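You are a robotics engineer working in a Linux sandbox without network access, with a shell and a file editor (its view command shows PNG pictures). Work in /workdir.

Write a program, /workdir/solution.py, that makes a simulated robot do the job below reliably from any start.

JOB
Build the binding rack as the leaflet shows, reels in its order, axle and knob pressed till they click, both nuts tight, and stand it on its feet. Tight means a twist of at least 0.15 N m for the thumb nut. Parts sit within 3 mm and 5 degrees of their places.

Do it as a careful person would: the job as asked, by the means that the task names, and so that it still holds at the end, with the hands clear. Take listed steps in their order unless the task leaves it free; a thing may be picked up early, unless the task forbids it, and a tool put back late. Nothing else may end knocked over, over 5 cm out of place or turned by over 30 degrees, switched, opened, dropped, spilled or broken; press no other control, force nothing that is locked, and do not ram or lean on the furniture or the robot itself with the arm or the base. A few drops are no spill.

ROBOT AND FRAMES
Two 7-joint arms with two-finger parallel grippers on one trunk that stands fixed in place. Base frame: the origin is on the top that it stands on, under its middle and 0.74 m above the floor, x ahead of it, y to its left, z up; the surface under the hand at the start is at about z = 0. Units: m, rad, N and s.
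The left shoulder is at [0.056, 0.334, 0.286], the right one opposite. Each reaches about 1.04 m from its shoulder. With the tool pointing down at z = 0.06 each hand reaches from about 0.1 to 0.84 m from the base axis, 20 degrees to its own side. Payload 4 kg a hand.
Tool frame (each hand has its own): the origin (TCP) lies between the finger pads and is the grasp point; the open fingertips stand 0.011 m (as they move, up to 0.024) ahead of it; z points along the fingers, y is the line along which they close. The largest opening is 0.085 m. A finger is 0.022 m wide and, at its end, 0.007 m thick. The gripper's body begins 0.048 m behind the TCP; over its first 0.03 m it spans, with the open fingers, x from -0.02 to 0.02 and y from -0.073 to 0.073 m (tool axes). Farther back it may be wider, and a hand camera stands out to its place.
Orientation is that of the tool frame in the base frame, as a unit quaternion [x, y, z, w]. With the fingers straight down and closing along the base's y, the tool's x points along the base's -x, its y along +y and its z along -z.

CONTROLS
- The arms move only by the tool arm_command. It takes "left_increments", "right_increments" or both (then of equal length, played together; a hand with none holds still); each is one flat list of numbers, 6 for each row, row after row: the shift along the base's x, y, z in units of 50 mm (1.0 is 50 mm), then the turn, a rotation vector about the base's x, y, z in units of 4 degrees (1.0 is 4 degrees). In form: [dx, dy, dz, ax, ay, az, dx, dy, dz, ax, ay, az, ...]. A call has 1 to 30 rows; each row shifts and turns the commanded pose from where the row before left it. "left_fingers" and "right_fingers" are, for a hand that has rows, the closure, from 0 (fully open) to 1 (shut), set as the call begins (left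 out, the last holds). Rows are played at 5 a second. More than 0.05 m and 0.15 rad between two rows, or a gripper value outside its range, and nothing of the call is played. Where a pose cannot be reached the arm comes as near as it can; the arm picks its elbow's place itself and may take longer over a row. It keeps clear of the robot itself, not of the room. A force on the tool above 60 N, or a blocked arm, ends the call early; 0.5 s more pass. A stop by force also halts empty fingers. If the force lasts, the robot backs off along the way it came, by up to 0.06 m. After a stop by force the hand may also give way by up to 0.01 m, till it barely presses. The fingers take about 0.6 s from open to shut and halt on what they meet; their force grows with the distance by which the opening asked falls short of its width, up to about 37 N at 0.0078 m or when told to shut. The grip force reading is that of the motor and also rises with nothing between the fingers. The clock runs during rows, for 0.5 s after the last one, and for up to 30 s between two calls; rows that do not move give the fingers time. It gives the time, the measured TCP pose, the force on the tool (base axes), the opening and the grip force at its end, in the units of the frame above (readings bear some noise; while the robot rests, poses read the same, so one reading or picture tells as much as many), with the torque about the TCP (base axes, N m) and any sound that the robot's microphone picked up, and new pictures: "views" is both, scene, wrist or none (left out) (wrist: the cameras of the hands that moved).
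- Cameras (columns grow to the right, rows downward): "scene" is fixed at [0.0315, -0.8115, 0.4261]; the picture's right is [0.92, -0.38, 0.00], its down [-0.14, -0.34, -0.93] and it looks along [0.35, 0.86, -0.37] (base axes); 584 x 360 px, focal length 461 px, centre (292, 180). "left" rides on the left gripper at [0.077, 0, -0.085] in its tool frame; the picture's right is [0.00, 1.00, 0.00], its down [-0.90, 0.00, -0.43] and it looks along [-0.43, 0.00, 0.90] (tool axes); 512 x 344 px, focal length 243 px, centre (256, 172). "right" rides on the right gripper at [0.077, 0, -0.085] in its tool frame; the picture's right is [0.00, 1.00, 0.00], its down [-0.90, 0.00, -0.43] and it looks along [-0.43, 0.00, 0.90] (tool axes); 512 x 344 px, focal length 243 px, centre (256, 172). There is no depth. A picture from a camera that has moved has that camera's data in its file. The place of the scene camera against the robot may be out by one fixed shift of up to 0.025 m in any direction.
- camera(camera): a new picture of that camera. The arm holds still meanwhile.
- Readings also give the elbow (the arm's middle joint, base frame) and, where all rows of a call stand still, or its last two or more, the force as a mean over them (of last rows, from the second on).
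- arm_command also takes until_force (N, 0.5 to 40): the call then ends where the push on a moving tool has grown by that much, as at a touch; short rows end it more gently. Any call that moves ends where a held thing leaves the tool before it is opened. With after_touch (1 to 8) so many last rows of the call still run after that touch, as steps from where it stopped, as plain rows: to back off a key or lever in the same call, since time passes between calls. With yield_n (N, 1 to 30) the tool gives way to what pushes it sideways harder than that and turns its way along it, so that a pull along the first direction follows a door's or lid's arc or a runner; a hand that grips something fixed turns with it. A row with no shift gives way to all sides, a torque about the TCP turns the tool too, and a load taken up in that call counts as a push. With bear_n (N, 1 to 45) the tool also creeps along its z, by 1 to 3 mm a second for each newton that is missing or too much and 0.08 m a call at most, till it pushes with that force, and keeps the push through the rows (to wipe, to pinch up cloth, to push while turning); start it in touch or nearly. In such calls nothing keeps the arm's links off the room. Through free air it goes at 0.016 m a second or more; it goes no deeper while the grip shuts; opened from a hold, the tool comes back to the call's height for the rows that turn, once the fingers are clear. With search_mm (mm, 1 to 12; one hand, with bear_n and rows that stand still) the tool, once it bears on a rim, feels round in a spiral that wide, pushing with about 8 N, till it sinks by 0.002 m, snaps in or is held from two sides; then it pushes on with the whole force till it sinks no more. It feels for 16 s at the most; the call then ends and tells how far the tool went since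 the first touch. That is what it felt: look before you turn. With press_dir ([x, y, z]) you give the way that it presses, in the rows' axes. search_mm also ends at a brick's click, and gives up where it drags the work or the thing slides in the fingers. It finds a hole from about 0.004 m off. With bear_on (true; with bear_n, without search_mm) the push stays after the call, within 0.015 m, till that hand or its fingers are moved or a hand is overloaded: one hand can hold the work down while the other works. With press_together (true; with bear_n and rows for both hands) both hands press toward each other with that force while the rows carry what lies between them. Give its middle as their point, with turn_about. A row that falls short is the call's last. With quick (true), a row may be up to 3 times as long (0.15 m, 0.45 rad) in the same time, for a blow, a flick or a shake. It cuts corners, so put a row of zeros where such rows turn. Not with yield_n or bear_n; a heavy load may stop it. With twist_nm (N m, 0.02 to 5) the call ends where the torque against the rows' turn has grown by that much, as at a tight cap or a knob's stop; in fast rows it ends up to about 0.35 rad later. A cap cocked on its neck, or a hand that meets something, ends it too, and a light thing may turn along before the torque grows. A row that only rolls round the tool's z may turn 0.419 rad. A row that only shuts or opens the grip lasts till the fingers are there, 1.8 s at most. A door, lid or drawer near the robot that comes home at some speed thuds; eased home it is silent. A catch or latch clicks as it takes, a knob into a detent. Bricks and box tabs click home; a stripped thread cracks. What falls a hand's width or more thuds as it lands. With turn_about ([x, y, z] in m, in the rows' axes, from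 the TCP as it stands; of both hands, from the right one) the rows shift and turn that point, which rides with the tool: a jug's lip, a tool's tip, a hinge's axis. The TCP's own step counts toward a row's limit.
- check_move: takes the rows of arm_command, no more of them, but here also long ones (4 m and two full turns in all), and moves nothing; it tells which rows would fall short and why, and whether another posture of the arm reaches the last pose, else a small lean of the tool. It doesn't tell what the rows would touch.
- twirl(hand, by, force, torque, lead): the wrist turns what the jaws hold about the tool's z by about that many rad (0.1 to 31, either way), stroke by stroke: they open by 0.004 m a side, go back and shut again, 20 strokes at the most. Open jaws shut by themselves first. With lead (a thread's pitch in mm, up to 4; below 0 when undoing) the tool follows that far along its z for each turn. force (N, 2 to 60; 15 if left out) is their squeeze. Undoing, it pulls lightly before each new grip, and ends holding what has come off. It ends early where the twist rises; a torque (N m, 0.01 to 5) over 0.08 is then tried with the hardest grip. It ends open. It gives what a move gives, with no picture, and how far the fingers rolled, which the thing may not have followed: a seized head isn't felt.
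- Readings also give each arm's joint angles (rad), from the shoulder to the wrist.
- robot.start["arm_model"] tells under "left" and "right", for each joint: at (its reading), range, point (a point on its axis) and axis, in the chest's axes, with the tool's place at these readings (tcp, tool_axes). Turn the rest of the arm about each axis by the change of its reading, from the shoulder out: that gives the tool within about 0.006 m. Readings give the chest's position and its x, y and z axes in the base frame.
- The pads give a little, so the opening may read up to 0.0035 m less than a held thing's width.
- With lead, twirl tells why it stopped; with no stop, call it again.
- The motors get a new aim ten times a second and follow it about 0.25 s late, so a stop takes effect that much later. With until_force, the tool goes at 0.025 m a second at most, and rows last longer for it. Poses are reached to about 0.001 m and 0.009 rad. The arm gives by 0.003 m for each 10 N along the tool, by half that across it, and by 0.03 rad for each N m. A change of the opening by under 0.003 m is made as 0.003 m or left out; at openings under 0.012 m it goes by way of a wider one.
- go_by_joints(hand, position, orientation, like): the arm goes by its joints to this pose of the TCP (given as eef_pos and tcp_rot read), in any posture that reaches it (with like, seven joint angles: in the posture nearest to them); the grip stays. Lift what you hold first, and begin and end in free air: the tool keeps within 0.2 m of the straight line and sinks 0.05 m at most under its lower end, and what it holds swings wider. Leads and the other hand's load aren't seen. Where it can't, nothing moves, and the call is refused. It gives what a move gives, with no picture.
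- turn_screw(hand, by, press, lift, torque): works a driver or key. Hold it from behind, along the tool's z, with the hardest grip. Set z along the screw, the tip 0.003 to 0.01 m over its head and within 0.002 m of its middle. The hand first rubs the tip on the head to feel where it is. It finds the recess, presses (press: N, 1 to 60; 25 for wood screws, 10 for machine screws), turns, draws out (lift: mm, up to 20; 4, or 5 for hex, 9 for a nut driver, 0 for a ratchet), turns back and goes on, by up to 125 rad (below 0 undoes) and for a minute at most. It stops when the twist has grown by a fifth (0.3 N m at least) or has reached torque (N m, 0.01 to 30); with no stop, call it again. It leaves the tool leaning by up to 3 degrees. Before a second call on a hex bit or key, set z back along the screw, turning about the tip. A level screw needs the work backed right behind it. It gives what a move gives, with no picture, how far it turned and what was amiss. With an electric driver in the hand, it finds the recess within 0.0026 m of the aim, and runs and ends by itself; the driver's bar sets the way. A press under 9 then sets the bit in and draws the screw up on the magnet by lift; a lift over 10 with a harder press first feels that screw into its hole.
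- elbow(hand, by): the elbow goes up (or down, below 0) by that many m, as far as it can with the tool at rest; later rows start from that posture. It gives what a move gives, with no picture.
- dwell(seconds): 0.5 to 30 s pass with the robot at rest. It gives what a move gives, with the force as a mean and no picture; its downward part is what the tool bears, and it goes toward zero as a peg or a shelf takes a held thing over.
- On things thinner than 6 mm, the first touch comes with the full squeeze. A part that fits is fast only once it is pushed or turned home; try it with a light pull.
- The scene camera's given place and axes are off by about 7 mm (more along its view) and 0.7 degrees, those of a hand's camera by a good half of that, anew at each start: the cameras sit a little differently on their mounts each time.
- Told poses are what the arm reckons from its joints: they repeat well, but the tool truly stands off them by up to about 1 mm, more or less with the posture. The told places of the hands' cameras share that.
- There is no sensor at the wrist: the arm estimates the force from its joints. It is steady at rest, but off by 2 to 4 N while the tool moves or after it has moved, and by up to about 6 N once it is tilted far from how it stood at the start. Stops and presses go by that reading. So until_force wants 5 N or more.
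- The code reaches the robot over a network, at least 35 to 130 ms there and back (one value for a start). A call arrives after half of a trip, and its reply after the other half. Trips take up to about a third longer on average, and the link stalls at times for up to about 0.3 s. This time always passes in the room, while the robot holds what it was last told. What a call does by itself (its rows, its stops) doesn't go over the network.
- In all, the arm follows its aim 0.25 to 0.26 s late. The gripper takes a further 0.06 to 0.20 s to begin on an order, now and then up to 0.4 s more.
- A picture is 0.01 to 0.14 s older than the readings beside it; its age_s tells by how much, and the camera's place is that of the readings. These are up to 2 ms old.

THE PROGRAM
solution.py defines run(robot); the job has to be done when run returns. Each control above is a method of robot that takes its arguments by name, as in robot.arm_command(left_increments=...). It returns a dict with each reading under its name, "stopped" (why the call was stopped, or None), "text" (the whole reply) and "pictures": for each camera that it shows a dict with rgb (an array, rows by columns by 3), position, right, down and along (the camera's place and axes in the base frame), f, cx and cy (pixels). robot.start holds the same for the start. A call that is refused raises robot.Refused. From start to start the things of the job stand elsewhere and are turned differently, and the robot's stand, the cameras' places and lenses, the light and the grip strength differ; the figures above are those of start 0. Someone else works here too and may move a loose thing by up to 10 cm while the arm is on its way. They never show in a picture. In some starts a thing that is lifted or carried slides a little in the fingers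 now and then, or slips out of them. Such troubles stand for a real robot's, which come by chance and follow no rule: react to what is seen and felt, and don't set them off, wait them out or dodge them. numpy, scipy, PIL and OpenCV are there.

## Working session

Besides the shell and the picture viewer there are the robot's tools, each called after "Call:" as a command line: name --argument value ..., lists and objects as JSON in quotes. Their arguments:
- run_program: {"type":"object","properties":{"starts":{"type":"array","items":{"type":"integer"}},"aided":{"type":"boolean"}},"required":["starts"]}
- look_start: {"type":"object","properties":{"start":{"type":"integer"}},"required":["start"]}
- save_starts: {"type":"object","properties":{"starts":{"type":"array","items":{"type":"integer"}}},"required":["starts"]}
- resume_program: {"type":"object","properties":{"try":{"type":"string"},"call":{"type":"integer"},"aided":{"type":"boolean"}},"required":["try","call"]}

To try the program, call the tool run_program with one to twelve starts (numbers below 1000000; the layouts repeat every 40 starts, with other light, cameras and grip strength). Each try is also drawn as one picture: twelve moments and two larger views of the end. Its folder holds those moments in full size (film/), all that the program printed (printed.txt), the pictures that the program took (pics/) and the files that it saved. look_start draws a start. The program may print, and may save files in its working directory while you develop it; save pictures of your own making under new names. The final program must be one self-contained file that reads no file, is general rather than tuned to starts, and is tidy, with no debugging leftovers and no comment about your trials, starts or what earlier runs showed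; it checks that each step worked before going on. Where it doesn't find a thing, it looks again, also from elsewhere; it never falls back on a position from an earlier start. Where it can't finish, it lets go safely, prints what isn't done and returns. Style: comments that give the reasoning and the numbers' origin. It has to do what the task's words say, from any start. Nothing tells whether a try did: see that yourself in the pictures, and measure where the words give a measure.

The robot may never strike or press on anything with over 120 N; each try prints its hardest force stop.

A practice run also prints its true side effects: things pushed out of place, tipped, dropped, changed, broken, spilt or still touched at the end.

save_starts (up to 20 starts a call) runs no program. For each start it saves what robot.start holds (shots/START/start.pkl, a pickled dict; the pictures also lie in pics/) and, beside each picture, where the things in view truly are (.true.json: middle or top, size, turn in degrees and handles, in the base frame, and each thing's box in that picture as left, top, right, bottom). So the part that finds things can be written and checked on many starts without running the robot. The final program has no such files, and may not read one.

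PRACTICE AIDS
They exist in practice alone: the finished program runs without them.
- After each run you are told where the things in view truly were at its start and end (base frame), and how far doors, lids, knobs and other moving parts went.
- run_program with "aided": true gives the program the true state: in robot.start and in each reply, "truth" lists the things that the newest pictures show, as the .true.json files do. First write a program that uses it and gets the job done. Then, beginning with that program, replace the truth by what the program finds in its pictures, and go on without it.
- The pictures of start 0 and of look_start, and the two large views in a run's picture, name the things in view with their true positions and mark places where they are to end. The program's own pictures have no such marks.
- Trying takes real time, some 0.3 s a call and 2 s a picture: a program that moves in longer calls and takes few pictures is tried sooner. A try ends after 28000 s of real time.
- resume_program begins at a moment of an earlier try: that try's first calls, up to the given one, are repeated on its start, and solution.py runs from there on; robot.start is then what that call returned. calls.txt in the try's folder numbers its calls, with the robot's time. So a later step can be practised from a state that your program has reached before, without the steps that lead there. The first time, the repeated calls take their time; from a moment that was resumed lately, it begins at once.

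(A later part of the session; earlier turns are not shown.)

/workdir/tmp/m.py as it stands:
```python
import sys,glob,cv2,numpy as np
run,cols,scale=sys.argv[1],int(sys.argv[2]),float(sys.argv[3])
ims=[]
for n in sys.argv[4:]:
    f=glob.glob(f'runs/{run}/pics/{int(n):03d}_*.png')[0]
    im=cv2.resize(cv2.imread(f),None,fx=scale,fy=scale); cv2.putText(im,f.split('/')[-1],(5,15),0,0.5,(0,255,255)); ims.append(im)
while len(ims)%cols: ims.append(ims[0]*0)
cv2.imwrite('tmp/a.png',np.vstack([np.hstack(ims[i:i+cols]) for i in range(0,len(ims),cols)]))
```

```bash
cd /workdir && wc -l src/* && cat src/k_job.py
```

```text
   181 src/a_head.py
   344 src/b_arm.py
   195 src/c_things.py
    91 src/d_view.py
   250 src/e_motion.py
   134 src/f_fit.py
   486 src/g_find.py
   193 src/h_look.py
   353 src/i_handle.py
   233 src/j_rack.py
   374 src/k_job.py
  2834 total
# ---------------------------------------------------------------------------------- the job
STACK = [('spacer', SPACER_SEATS[0])] + [
    step for k in range(4) for step in (('reel', REEL_SEATS[k]), ('spacer', SPACER_SEATS[k + 1]))]
STEPS = ([('axle', AXLE_SEAT)] + STACK + [('sleeve', seat) for seat in SLEEVE_SEATS]
         + [('cheek', CHEEK_SEAT)] + [('nut', seat) for seat in NUT_SEATS] + [('knob', KNOB_SEAT)])
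THREAD = 0.019           # length of a rod's thread, at whose end a part can rest on the shank
# How far over its seat a part may stop and be let go. A nut sinks 6 mm before its thread
# catches. The cheek has to be past the rods' shoulders, 8 mm over its seat.
SLACK = {'axle': 0.008, 'cheek': 0.004, 'nut': 0.0102, 'knob': 0.007}
# Where else over its seat a part can come to rest on its shaft.
PERCHES = {'nut': (0.003, 0.0065), 'knob': (0.002,), 'axle': (0.003,)}
# How hard a push fit is pressed while it is held. At about 27 N it slides between the pads,
# and then the palm pushes the axle on; the knob is better finished with the fingertips.
PRESS_IN_GRIP = {'axle': 50, 'knob': 27}
TRIES = 10


class Job(RackHandler):
    def __init__(self, robot):
        super().__init__(robot)
        self.done = 0            # how many steps are finished
        self.tight = set()       # the nuts that have been tightened
        self.cleared = set()     # things that were moved out of the way for the task at hand

    @property
    def push_fits(self):
        return [part for part in self.frame.riders if part.kind in PRESS_IN_GRIP]

    def place_for(self, step):
        kind, seat = STEPS[step]
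        return Place(self.frame, seat, AXLE_STUB if kind == 'axle' else TIP_Z - seat.p[2], SLACK.get(kind, 0.008))

    def parts_for(self, step):
        kind, seat = STEPS[step]
        colour = self.order[REEL_SEATS.index(seat)] if kind == 'reel' else None
        return [part for part in self.all(kind) if part.colour == colour and part not in self.frame.riders[:step]]

    def likely_places(self, thing):
        """Where a lost thing may well be, as (carrier or None, seat).

        The rack lies or stands; a part may have slid down its shaft or back into the holder.
        """
        if thing is self.frame:
            degrees = np.degrees(np.arccos(np.clip(thing.pose.R[2, 2], -1, 1)))
            poses = [tipped(thing.pose, end - degrees) for end in (0, 90)]
            return [(None, pose.raised(z - pose.p[2])) for pose, z in zip(poses, (0, -FOOT))]
        seats = [(place.carrier, place.seat) for place in self.holder_places(thing)]
        if self.done < len(STEPS) and thing in self.parts_for(self.done):
            seat = STEPS[self.done][1]
            seats += [(self.frame, seat.raised(dz)) for dz in (0, *PERCHES.get(thing.kind, ()))]
            if thing.kind in ('sleeve', 'cheek'):
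                seats += [(self.frame, Pose(flat(seat.p) + (TIP_Z - THREAD) * Z))]
        unmoved = [(thing.carrier, thing.seat)] if thing.carrier or thing.pose.p[2] < 0.002 else []
        return unmoved + [(carrier, seat) for carrier, seat in seats
                          if np.hypot(*(carrier.pose.at(seat.p) - thing.pose.p)[:2]) < 0.1]

    def find_lost(self):
        """Find what is astray, carriers and tall parts first. One search may show that more is missing."""
        for _ in self.things:
            lost = [thing for thing in self.things if thing.lost]
            if not lost:
                return
            thing = max(lost, key=lambda thing: (len(thing.riders), thing.kind in BOARDS, thing.height))
            self.find(thing, self.likely_places(thing))
        raise Trouble('things keep going astray')

    def spare_places(self, thing, hold, opening):
        """Yield places to be rid of a part that is held like this.

        It is to stand on the bench, or else to lie there so that it can be taken up for its
        seat, or to go back into the holder. Failing all that, it goes down just as it sits
        in the fingers. A few mm are left for fingertips that reach past it.
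        """
        def on_bench(attitudes, yaws):
            return [Place(None, spot @ lying(0.004 * Z, np.radians(yaw)) @ attitude, slack=0.03)
                    for spot, attitude, yaw in itertools.product(spots, attitudes, yaws)]

        kind, spots, tool = thing.kind, self.free_poses(thing)[:8], Pose(R=tool_axes(0))
        if kind != 'axle':
            yield from on_bench([Pose(), flipped(Pose(), thing)][:1 if kind in ('knob', 'cheek') else 2], [0])
        if kind != 'cheek':
            yield from self.handiest(thing, on_bench(resting_poses(kind, True)[:1], range(0, 360, 30)))
        yield from self.holder_places(thing)
        lowest = min(box_corners(tool @ pose, half)[:, 2].min() for pose, half in hand_boxes(opening) + thing.boxes(hold))
        yield from on_bench([tool.raised(-lowest) @ hold], range(0, 360, 120))

    def handiest(self, thing, places):
        """Of places for a part to lie in, those from which it can be brought to its seat, the best first."""
        seat = self.place_for(next(k for k in range(self.done, len(STEPS)) if thing in self.parts_for(k)))
        with supposing(thing, places[0].seat):
            usable = [(put.cost, hand, grip) for hand, grip in itertools.product(HANDS, grips(thing, (38, 48)))
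                      for put in self.put_ways(hand, thing, grip.pose.inverse(), grip.opening, seat)[:1]]
        costs = {}
        for place, (cost, hand, grip) in itertools.product(places, usable):
            with supposing(thing, place.seat):
                for way in self.take_ways(hand, thing, grip)[:1]:
                    costs[place] = min(costs.get(place, np.inf), cost + way.cost)
        # If it has been laid down before to no avail, the next best place gets its turn.
        return np.roll(sorted(costs, key=costs.get), min(0, 1 - thing.rescues))

    def put_down(self, hand):
        """Get rid of the held part, and see how it comes to lie."""
        thing = self.held[hand]
        load = thing, self.hold[hand], thing.gripped + SPARE_OPENING
        self.go_home(other(hand))
        place = next((place for place in self.spare_places(*load) if self.reach(self.put_ways(hand, *load, place)[:2])), None)
        if place:
            self.lower(hand, place)
        else:
            # With no way to anywhere better, it is set on whatever is under it.
            top = self.pose(hand)
            self.way_out[hand] = load[2], top.p[2], top
            self.move(hand, top.raised(-top.p[2]), step=0.005, touch=TOUCH)
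            place = Place(None, thing.pose)
        self.let_go(hand, place)
        if not place.carrier:
            self.find(thing)

    def unjam(self, axle):
        """Right the axle if it stands aslant in a hole; pulled out like that, it would lift the board."""
        holes = [Place(carrier, seat) for carrier, seat in self.likely_places(axle)
                 if carrier and np.linalg.norm(carrier.pose.at(seat.p) - axle.pose.p) < AXLE_STUB]
        righting = Pose(axle.pose.p, swing(axle.pose.R[:, 2], Z)) @ Pose(-axle.pose.p)
        for way in self.rescue_ways(axle) if holes and not axle.fallen else []:
            hand, opening, poses = way.hand, way.tag.opening, [righting @ pose for pose in way.poses]
            room = dict(opening=opening, without=axle, others=self.at_home(other(hand)))
            if self.ways(hand, [(0, poses, None)], **room) and self.approach(way):
                self.take(axle, way)
                self.way_out[hand] = opening, 0, poses[0]
                self.move(hand, self.tool_for(hand, Pose(axle.pose.p)), step=0.004, touch=TOUCH + 3)
                self.move(hand, self.pose(hand).raised(-AXLE_STUB), step=0.002, touch=TOUCH)
                self.let_go(hand, holes[0])
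                return True
        return False

    def rescue(self, thing):
        """Take a part out of an awkward spot, and put it in the open; False if no grip serves."""
        thing.rescues += 1
        if thing.kind == 'axle' and thing.rescues < 3 and self.unjam(thing):
            return True
        touching = {t.carrier or t for t in self.things
                    if t is not thing and t.kind != 'leaflet' and room_taken(thing, [t], 0.005)}
        hand = self.fetch((thing, way) for way in self.rescue_ways(thing))
        if hand:
            # What it was caught on may have come along for a bit.
            view = self.look(hand)
            for near in touching:
                self.measure(view, near)
            self.put_down(hand)
        return bool(hand)

    def relocate(self, thing, poses, wanted):
        """Move a thing to the first of these poses that it can get to and where wanted() holds."""
        for pose in poses:
            place = Place(None, pose)
            if thing is self.frame:
                ways = self.shifts(pose)
            else:
                ways = list(itertools.islice(self.plans([thing], place), 2))
            with supposing(thing, pose):
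                if not (ways and wanted()):
                    continue
            if thing is self.frame:
                if self.move_rack(ways):
                    return True
            elif hand := self.fetch(ways):
                self.lower(hand, place)
                self.let_go(hand, place)
                return True
        return False

    def make_room(self, wanted, things):
        """Move one of these things, or of their neighbours, to where wanted() holds.

        Grips with room to spare come first. If no single move does it, a neighbour is
        cleared away to give the next try more room.
        """
        def helps(thing, pose):
            with supposing(thing, pose):
                return wanted()

        def spots(thing):
            return self.free_poses(thing)[:60 if thing.kind in BOARDS else 6]

        neighbours = self.neighbours(things)
        culprits = things[:1] + [thing for thing in neighbours if helps(thing, Pose((-2, 0, 0)))]
        if (any(self.relocate(thing, spots(thing), wanted) for thing in culprits)
                or any(thing is not self.frame and any(helps(thing, pose) for pose in spots(thing)[:2])
                       and self.rescue(thing) for thing in culprits)
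                or any(self.relocate(thing, spots(thing), wanted) for thing in things[1:])):
            return
        for thing in neighbours:
            away = [pose for pose in self.free_poses(thing)
                    if all(np.linalg.norm(pose.p - near.middle) > 0.25 for near in things)]
            if thing not in self.cleared and self.relocate(thing, away[:6], lambda: True):
                return self.cleared.add(thing)
        raise NoRoom(things)

    def workable(self):
        """Whether, with the frame where it is, a hand gets to each seat and to both nuts with ease."""
        before = [(thing, thing.carrier, thing.seat) for thing in self.things if thing.carrier is not self.frame]
        try:
            for step in range(self.done, len(STEPS)):
                place, part = self.place_for(step), self.parts_for(step)[0]
                part.put_on(self.frame, place.seat)
                if part.kind == 'nut':
                    costs = (cost - 1 for cost, *_ in self.screw_plans(part))
                else:
                    costs = (way.cost for grip in grips(part, USUAL_LEANS.get(part.kind, (38, 0))) for hand in HANDS
                             for way in self.put_ways(hand, part, grip.pose.inverse(), grip.opening, place))
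                if not any(cost < EASY for cost in costs):
                    return False
            return True
        finally:
            for thing, carrier, seat in before:
                thing.put_on(carrier, seat)

    def neighbours(self, things):
        """The loose things near these, the nearest first."""
        loose = {t: min(np.linalg.norm(flat(t.middle - thing.middle)) for thing in things) for t in self.things
                 if t.carrier is None and t.kind not in ('leaflet', 'holder', 'axle') and t not in things}
        return sorted((t for t in loose if loose[t] < 0.3), key=loose.get)

    def install(self):
        """Put the next part on."""
        place, parts = self.place_for(self.done), self.parts_for(self.done)
        if any(part.carrier is self.frame and part.seat.distance(place.seat)[0] < place.slack for part in parts):
            return
        hand = next((hand for hand in HANDS if self.held[hand] in parts), None)
        for _ in range(5):
            hand = hand or self.fetch(self.plans(parts, place))
            if hand:
                part = self.held[hand]
                part.turned = 0.0
                self.lower(hand, place)
                if part.kind in PRESS_IN_GRIP:
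                    self.press(hand, len(self.push_fits) + 1, PRESS_IN_GRIP[part.kind])
                return self.let_go(hand, place)
            self.make_room(lambda: any(self.plans(parts, place)),
                           [part for part in parts if part.carrier is None][:1] + [self.frame])
        raise Trouble(f'the {parts[0].name} cannot be taken as its seat requires')

    def press_home(self):
        """If a push fit has not clicked, or has come out again, press on the topmost one with shut fingertips."""
        wanted, part = len(self.push_fits), self.push_fits[-1]
        if self.clicks >= wanted:
            return
        top = part.pose.at((0, 0, part.height)) + (finger_reach(0) + 0.025) * Z
        ways = []
        for hand in HANDS:
            poses = [Pose(top, tool_axes(side)) for side in np.radians(np.arange(0, 360, 30))]
            ways += self.ways(hand, [(0, [pose.raised(0.03), pose.raised(-0.025)], None) for pose in poses],
                              opening=0.0, mate=self.frame, others=self.at_home(other(hand)))
        for way in sorted(ways, key=lambda way: way.cost)[:6]:
            hand = way.hand
            self.go_home(other(hand))
            if self.reach([way]):
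                self.measure(self.look(hand), self.frame)
                self.set_opening(hand, 0)
                self.way_out[hand] = 0, way.poses[0].p[2], way.poses[0]
                self.settle(hand, Pose(flat(part.pose.p) + top[2] * Z, way.poses[0].R))
                touched = self.move(hand, self.pose(hand).raised(-0.032), step=0.004, touch=TOUCH)
                if touched:
                    self.press(hand, wanted)
                # Short of home it stands at least 2 mm higher. If it is down, its click went unheard.
                if self.clicks < wanted and not (touched and self.pose(hand).p[2] < top[2] - 0.024):
                    part.lost = True
                    raise Trouble(f'the {part.name} did not click')
                self.heard['snap'] += wanted - self.clicks
                self.withdraw(hand)
                return
        raise Trouble(f'no free way leads to the top of the {part.name}')

    def tighten(self, nut):
        for _ in range(3):
            if self.screw(nut, self.screw_plans(nut)):
                return
            self.make_room(lambda: self.screw_plans(nut), [self.frame])
        raise Trouble('the hands find no room to tighten a nut')

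    def step(self):
        """Put the next part on, and make it fast if it is one of those. The last step stands the rack up."""
        if self.done == len(STEPS):
            self.stand_up()
        else:
            self.install()
            part = self.frame.riders[self.done]
            if part.kind == 'nut' and part not in self.tight:
                self.tighten(part)
                self.tight.add(part)
            self.press_home()
        self.done += 1

    def stand_up(self):
        """Tip the rack onto its feet, first turning it to where an arm can do that with ease."""
        for limit in EASY * np.array([1, 1.5, 2, 3]):
            if self.frame.fallen:
                return
            self.press_home()
            if self.move_rack(self.tippings(limit)):
                return
            with contextlib.suppress(NoRoom):
                self.make_room(lambda: self.tippings(limit), [self.frame])
        raise Trouble('the hands find no room to stand the rack up')

    def sort_out(self):
        """Make a fresh start: hands out of close quarters and empty, all things found and in the open."""
        for hand in sorted(HANDS, key=lambda hand: -self.pose(hand).p[2]):
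            self.withdraw(hand)
        self.find_lost()
        self.done = min(self.done, len(self.frame.riders))
        # The part that is due gets a second try before it is put down and taken anew.
        due = self.parts_for(self.done) if len(self.frame.riders) == self.done < len(STEPS) else []
        for hand, thing in self.held.items():
            if thing and (thing not in due or thing.mishaps > 1):
                self.put_down(hand)
        for thing in self.things:
            if thing.askew and not any(self.held.values()):
                self.rescue(thing)

    def persist(self, task):
        """Do a task; after each mishap sort things out and go at it again."""
        self.cleared.clear()
        tries = 0
        while tries < TRIES:
            try:
                self.sort_out()
                return task()
            except (Trouble, self.robot.Refused) as mishap:
                print('Mishap:', mishap)
                tries += 1
                self.mishaps += 1
                for thing in filter(None, self.held.values()):
                    thing.mishaps += not self.frame.lost
                if isinstance(mishap, NoRoom):
                    # Only if things lie otherwise than thought can planning again help.
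                    tries += 3
                    for thing in mishap.things:
                        thing.lost = True
        raise Trouble('that did not get better with more tries')

    def prepare(self):
        """While the frame is bare and easy to carry, move it if it lies badly for the work to come."""
        for _ in range(4):
            if self.workable():
                return
            with contextlib.suppress(NoRoom):
                self.make_room(self.workable, [self.frame])

    def build(self):
        self.persist(self.prepare)
        while self.done <= len(STEPS):
            self.persist(self.step)

    def park(self):
        """Put down what the hands still hold and take them out of the way, as far as that works."""
        for action, hand in itertools.product((self.withdraw, self.put_down, self.go_home), HANDS):
            if self.homes and (self.held[hand] or action != self.put_down):
                with contextlib.suppress(Trouble, self.robot.Refused):
                    action(hand)


def run(robot):
    job = Job(robot)
    try:
        job.survey()
        job.build()
    except (Trouble, robot.Refused) as mishap:
        left = [kind for kind, _ in STEPS[job.done:]]
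        print(f'Stopped: {mishap}. Not done:', ', '.join(left + ['standing the rack up']))
    else:
        print('The rack is built and stands on its feet.' if job.clicks >= len(job.push_fits) else
              'The rack stands on its feet. Not done: the knob or the axle has come out again.')
    job.park()
```

```bash
cd /workdir && cat src/j_rack.py
```

```text
# ------------------------------------------------------------------- handling the rack itself
# Seats on the frame. The axle's collar ends 3 mm over the board; a spacer and a reel add 40 mm.
AXLE_SEAT = Pose((BOARD - AXLE_STUB) * Z)
SPACER_SEATS = [Pose((BOARD + COLLAR_H + 0.04 * k) * Z) for k in range(5)]
REEL_SEATS = [seat.raised(TURNED['spacer'][1]) for seat in SPACER_SEATS[:4]]
SLEEVE_SEATS = [Pose(rod + (BOARD + k * TURNED['sleeve'][1]) * Z) for k in (0, 1) for rod in RODS]
CHEEK_SEAT = Pose((BOARD + 2 * TURNED['sleeve'][1]) * Z)
NUT_SEATS = [Pose(rod + CHEEK_SEAT.p + BOARD * Z) for rod in RODS]
KNOB_SEAT = CHEEK_SEAT.raised(BOARD)
NUT_TURNS = 6    # from where its thread catches down to the cheek: 6 mm at a pitch of 1 mm


def side_grips(kind, point, headings, leans, **options):
    """Grips on the rack by a hand that leans over to one of these headings (degrees)."""
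    return [Grip(kind, lean, point, toward + 180 * (lean < 0), **options) for toward in headings for lean in leans]


# Grips in the frame's own axes. A reel is held from the stem's side, a sleeve from outside.
REEL_GRIPS = [grip for seat in REEL_SEATS[1:3]
              for grip in side_grips('reel', seat.p, range(0, 181, 20), (55, 68, -55, -68), low=0.001)]
SLEEVE_GRIPS = [side_grips('sleeve', rod + 0.05 * Z, range(first, first + 161, 20), (55, 68, -55, -68), low=0.01)
                for rod, first in zip(RODS, (130, -110))]
BAR_GRIPS = [grip for sign in (-1, 1) for grip in side_grips(
    'frame', (0.06 * sign, RODS[0, 1], 0), [90 - 90 * sign], (38, 48, -62), width=BAR_TOP - FOOT)]
STEM_GRIPS = [grip for y in (-0.035, -0.01) for grip in side_grips(
    'frame', y * Y, [90], (0, 20, 40, -1, -20, -40, -60), width=2 * STEM_HALF)]
ROD_GRIPS = [Grip('rod', lean, rod, side, low=low) for rod in RODS for side in range(0, 360, 30)
             for lean, low in ((0, 0.165), (38, 0.10))]
NUT_GRIP = Grip('nut', 0, low=0.0045)
# The finished rack hangs level from the middle of its end cheek.
TOP_GRIPS = [Grip('cheek', lean, CHEEK_SEAT.p - 0.035 * Y, side, 2 * STEM_HALF)
             for lean in (0, 20, -20) for side in (90, -90)]


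def tipped(pose, degrees):
    """The rack's pose when it is tipped over its feet's edge; at 90 it stands on them."""
    return pose @ Pose(FOOT * Y, turn(X, np.radians(degrees))) @ Pose(-FOOT * Y)


class RackHandler(Handler):
    """Holds, shifts and tips the frame with all that is on it, and turns the nuts."""

    @property
    def frame(self):
        return self.all('frame')[0]

    def route_ways(self, hand, grips, route):
        """Ways that come straight in to a grip, take the frame through some poses, and go out again."""
        options = []
        for grip in grips:
            out = grip.pose @ Pose(-0.11 * Z)
            options.append((0, [route[0] @ out] + [pose @ grip.pose for pose in route] + [route[-1] @ out], grip))
        room = dict(opening=grips[0].opening, others=self.at_home(other(hand)))
        clear = self.room(hand, **room).line_clearance(*sample_lines([poses[:2] for _, poses, _ in options]))
        return self.ways(hand, [option for option, gap in zip(options, clear) if gap > 0],
                         without=self.frame, **room)

    def moves(self, grips, route, limit=np.inf):
        """The best ways of either hand, up to a cost, to take the frame along a route if nothing stands on that."""
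        others = [self.fixtures, spheres_of(t for t in self.things if self.frame not in (t, t.carrier))]
        for a, b in zip(route, route[1:]):
            for share in np.linspace(0, 1, 2 + int(np.dot(a.distance(b), (1, 0.15)) / 0.02))[1:]:
                with supposing(self.frame, a.toward(b, share)):
                    places = spheres_of([self.frame])[:, :2]
                    if room_taken(self.frame, others, 0.002) or (places > self.corner - 0.02).any() \
                            or (places < self.corner - (BENCH_DEPTH, BENCH_WIDTH) + 0.05).any():
                        return []
        ways = [way for hand in HANDS for way in self.route_ways(hand, grips, route) if way.cost < limit]
        return list(itertools.islice(filter(self.leads_to, sorted(ways, key=lambda way: way.cost)[:6]), 2))

    def reach_round(self, way):
        """From the start of a way, measure the rack and put the open fingers round it."""
        hand, grip, expected = way.hand, way.tag, self.frame.pose
        self.measure(self.look(hand), self.frame)
        if np.dot(self.frame.pose.distance(expected), (1, 0.1)) > 0.012:
            raise Trouble('the frame has been moved')
        at = self.frame.pose @ grip.pose
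        self.way_out[hand] = grip.opening, 0, at @ Pose(-0.11 * Z)
        self.move(hand, at @ Pose(-0.06 * Z))
        if self.move(hand, at, step=0.005, touch=TOUCH + 3):
            self.frame.lost = True
            raise Trouble('the fingers met something at the frame')
        self.settle(hand, at)

    def move_rack(self, ways):
        """Take the frame along its route by the best way that a path leads to; False if none."""
        way = next(filter(self.approach, ways), None)
        if not way:
            return False
        hand, grip = way.hand, way.tag
        self.reach_round(way)
        self.close_on(hand, self.frame, grip)
        self.held[hand], self.hold[hand] = self.frame, grip.pose.inverse()
        # The rack's small correction since the planning applies to its whole route.
        correction = self.pose(hand) @ way.poses[1].inverse()
        correction = lying(flat(correction.p), correction.yaw)
        try:
            for pose in way.poses[2:-2]:
                self.move(hand, correction @ pose, step=0.01)
            self.move(hand, (correction @ way.poses[-2]).raised(0.002), step=0.01)
            self.move(hand, self.pose(hand).raised(-0.006), step=0.002, touch=TOUCH + 3)
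        except Trouble:
            self.frame.lost = True
            raise
        finally:
            self.held[hand] = None
            self.way_out[hand] = grip.opening, 0, self.pose(hand) @ Pose(-0.11 * Z)
        self.frame.pose = correction @ way.poses[-2] @ grip.pose.inverse()
        self.withdraw(hand)
        self.measure(self.look(hand), self.frame)
        return True

    def shifts(self, pose):
        """Ways to bring the lying frame to a pose.

        Bare or finished it is carried just over the bench or what lies on that, so that a
        slip does no harm. With loose parts on it, it is slid.
        """
        start, riders = self.frame.pose, self.frame.riders
        carries = [] if riders else itertools.product((STEM_GRIPS, ROD_GRIPS), (0.006, 0.04))
        for grips, lift in [(TOP_GRIPS, 0.006)] if riders and riders[-1].kind == 'knob' else carries:
            route = [start] + [start.toward(pose, share).raised(lift) for share in (0, 0.5, 1)] + [pose]
            if ways := self.moves(grips, route):
                return ways
        return self.moves(BAR_GRIPS, [start, pose])

    def tippings(self, limit):
        return self.moves(REEL_GRIPS, [tipped(self.frame.pose, degrees) for degrees in range(0, 91, 15)], limit)

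    def screw_plans(self, nut):
        """(cost, way to hold the rack, ways to turn the nut with the other hand).

        On its own the rack turns along before a nut is tight. A hold on a reel or on the
        other rod keeps it back. A stroke of three quarters of a turn is best: what the nut
        sits off the pads' middle then lies across them, and the next grip takes it out.
        """
        plans, options = [], []
        for stroke, spin in itertools.product((4.5, 3.0, 1.5), spins('nut')[::2]):
            at = nut.pose @ spin @ NUT_GRIP.pose
            rolled = [at @ lying(0 * Z, stroke * k / 3) for k in range(4)]
            options.append((0.5 * (4.5 - stroke), [at.raised(0.05)] + rolled, stroke))
        far_rod = int(np.linalg.norm(nut.seat.p[:2] - RODS[:, :2], axis=1).argmax())
        for hand in HANDS:
            holds = [way for grips in (REEL_GRIPS, SLEEVE_GRIPS[far_rod])
                     for way in self.route_ways(hand, grips, [self.frame.pose])]
            tried = []
            for hold in sorted(holds, key=lambda way: way.cost + self.slipperiness(way, nut)):
                if len(tried) < 6 and all(np.linalg.norm(hold.poses[0].p - p) > 0.06 for p in tried):
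                    tried.append(hold.poses[0].p)
                    body = self.arms[hand].body(hold.q_end, hold.tag.opening) + [0, 0, 0, 0.01]
                    turns = self.ways(other(hand), options, opening=NUT_GRIP.opening, mate=self.frame, others=body)
                    plans += [(hold.cost + way.cost, hold, turns) for way in turns[:1]]
        return sorted(plans, key=lambda plan: plan[0] + self.slipperiness(plan[1], nut))

    @staticmethod
    def slipperiness(hold, nut):
        """A cost for a hold that the rack, turning about the nut, would slide along and not push on."""
        tool = hold.poses[1]
        return 1.5 * (tool.R[:, 1] @ unit(flat(tool.p - nut.pose.p))) ** 2

    def screw(self, nut, plans):
        """Turn a nut down and tighten it by the best plan that paths lead to; False if none."""
        for _, hold, turns in plans[:4]:
            if not self.approach(hold):
                continue
            self.reach_round(hold)
            hand = other(hold.hand)
            self.set_opening(hand, NUT_GRIP.opening)
            way = self.reach(turns)
            if way:
                self.measure(self.look(hand), self.frame)
                at = Pose(nut.pose.at(NUT_GRIP.pose.p), way.poses[1].R)
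                self.way_out[hand] = NUT_GRIP.opening, way.poses[0].p[2], way.poses[0]
                if self.move(hand, at, step=0.005, touch=TOUCH + 3):
                    raise Trouble('the fingers met something at the nut')
                self.turn_tight(hand, nut, at, way.tag, hold)
                self.withdraw(hand)
                self.go_home(hand)
            self.withdraw(hold.hand)
            if way:
                return True
        return False

    def turn_tight(self, hand, nut, at, stroke, hold):
        """Spin a nut down and tighten it, in strokes that begin at the pose at.

        While it runs freely the other hand stays open, so that the rack can centre itself
        under the turning fingers.
        """
        stopped = None
        while not stopped and nut.turned + stroke < (NUT_TURNS - 0.2) * 2 * np.pi:
            with self.stroke(hand, nut, at, 0):
                stopped = self.roll(hand, stroke, twist_nm=0.6)
        self.close_on(hold.hand, self.frame, hold.tag)
        while not self.wrench(hand, nut, at, stroke):
            if nut.turned > (NUT_TURNS + 3) * 2 * np.pi:
                nut.lost = True
                raise Trouble('the nut turns and turns without getting tight')
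        if nut.turned < (NUT_TURNS - 0.5) * 2 * np.pi:
            raise Trouble('the nut sticks before it is down')

    def wrench(self, hand, nut, at, stroke):
        """One slow stroke on a nut; tells whether that got it tight.

        The arm's torque reading is too rough to tell. But the nut is an octagon, so fingers
        that turn further than it are forced apart by its corners. Asked for 6 mm less than
        its width they squeeze with 28 N, and on flats 10 mm long it takes 0.28 N m to force
        them, and more with friction. The job asks for 0.15 N m.
        """
        with self.stroke(hand, nut, at, 0.018):
            least = self.opening(hand)
            for _ in range(int(stroke / 0.2)):
                if stopped := self.roll(hand, 0.2):
                    raise Trouble(f'the {hand} hand was {stopped}')
                least = min(least, self.opening(hand))
                if self.opening(hand) > least + 0.00055:
                    return True
        return False

    @contextlib.contextmanager
    def stroke(self, hand, nut, at, opening):
        """Grip a nut for turning; afterwards count its turn, let go and roll back."""
        self.settle(hand, at)
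        self.close_on(hand, nut, NUT_GRIP, opening)
        # A light push makes the thread catch, and leaves room for the nut's way down.
        self.rows(hand, [[0, 0, -0.0015, 0, 0, 0]])
        yield
        rolled = (at.yaw - self.pose(hand).yaw + 0.1) % (2 * np.pi) - 0.1
        nut.turned += rolled
        self.set_opening(hand, NUT_GRIP.opening)
        self.roll(hand, -rolled)
```

```bash
cd /workdir && ./py tmp/m.py 042_start436 3 0.85 497 513 516 529 532 535 656 659 671 684 694 797
```

```text
(no output)
```

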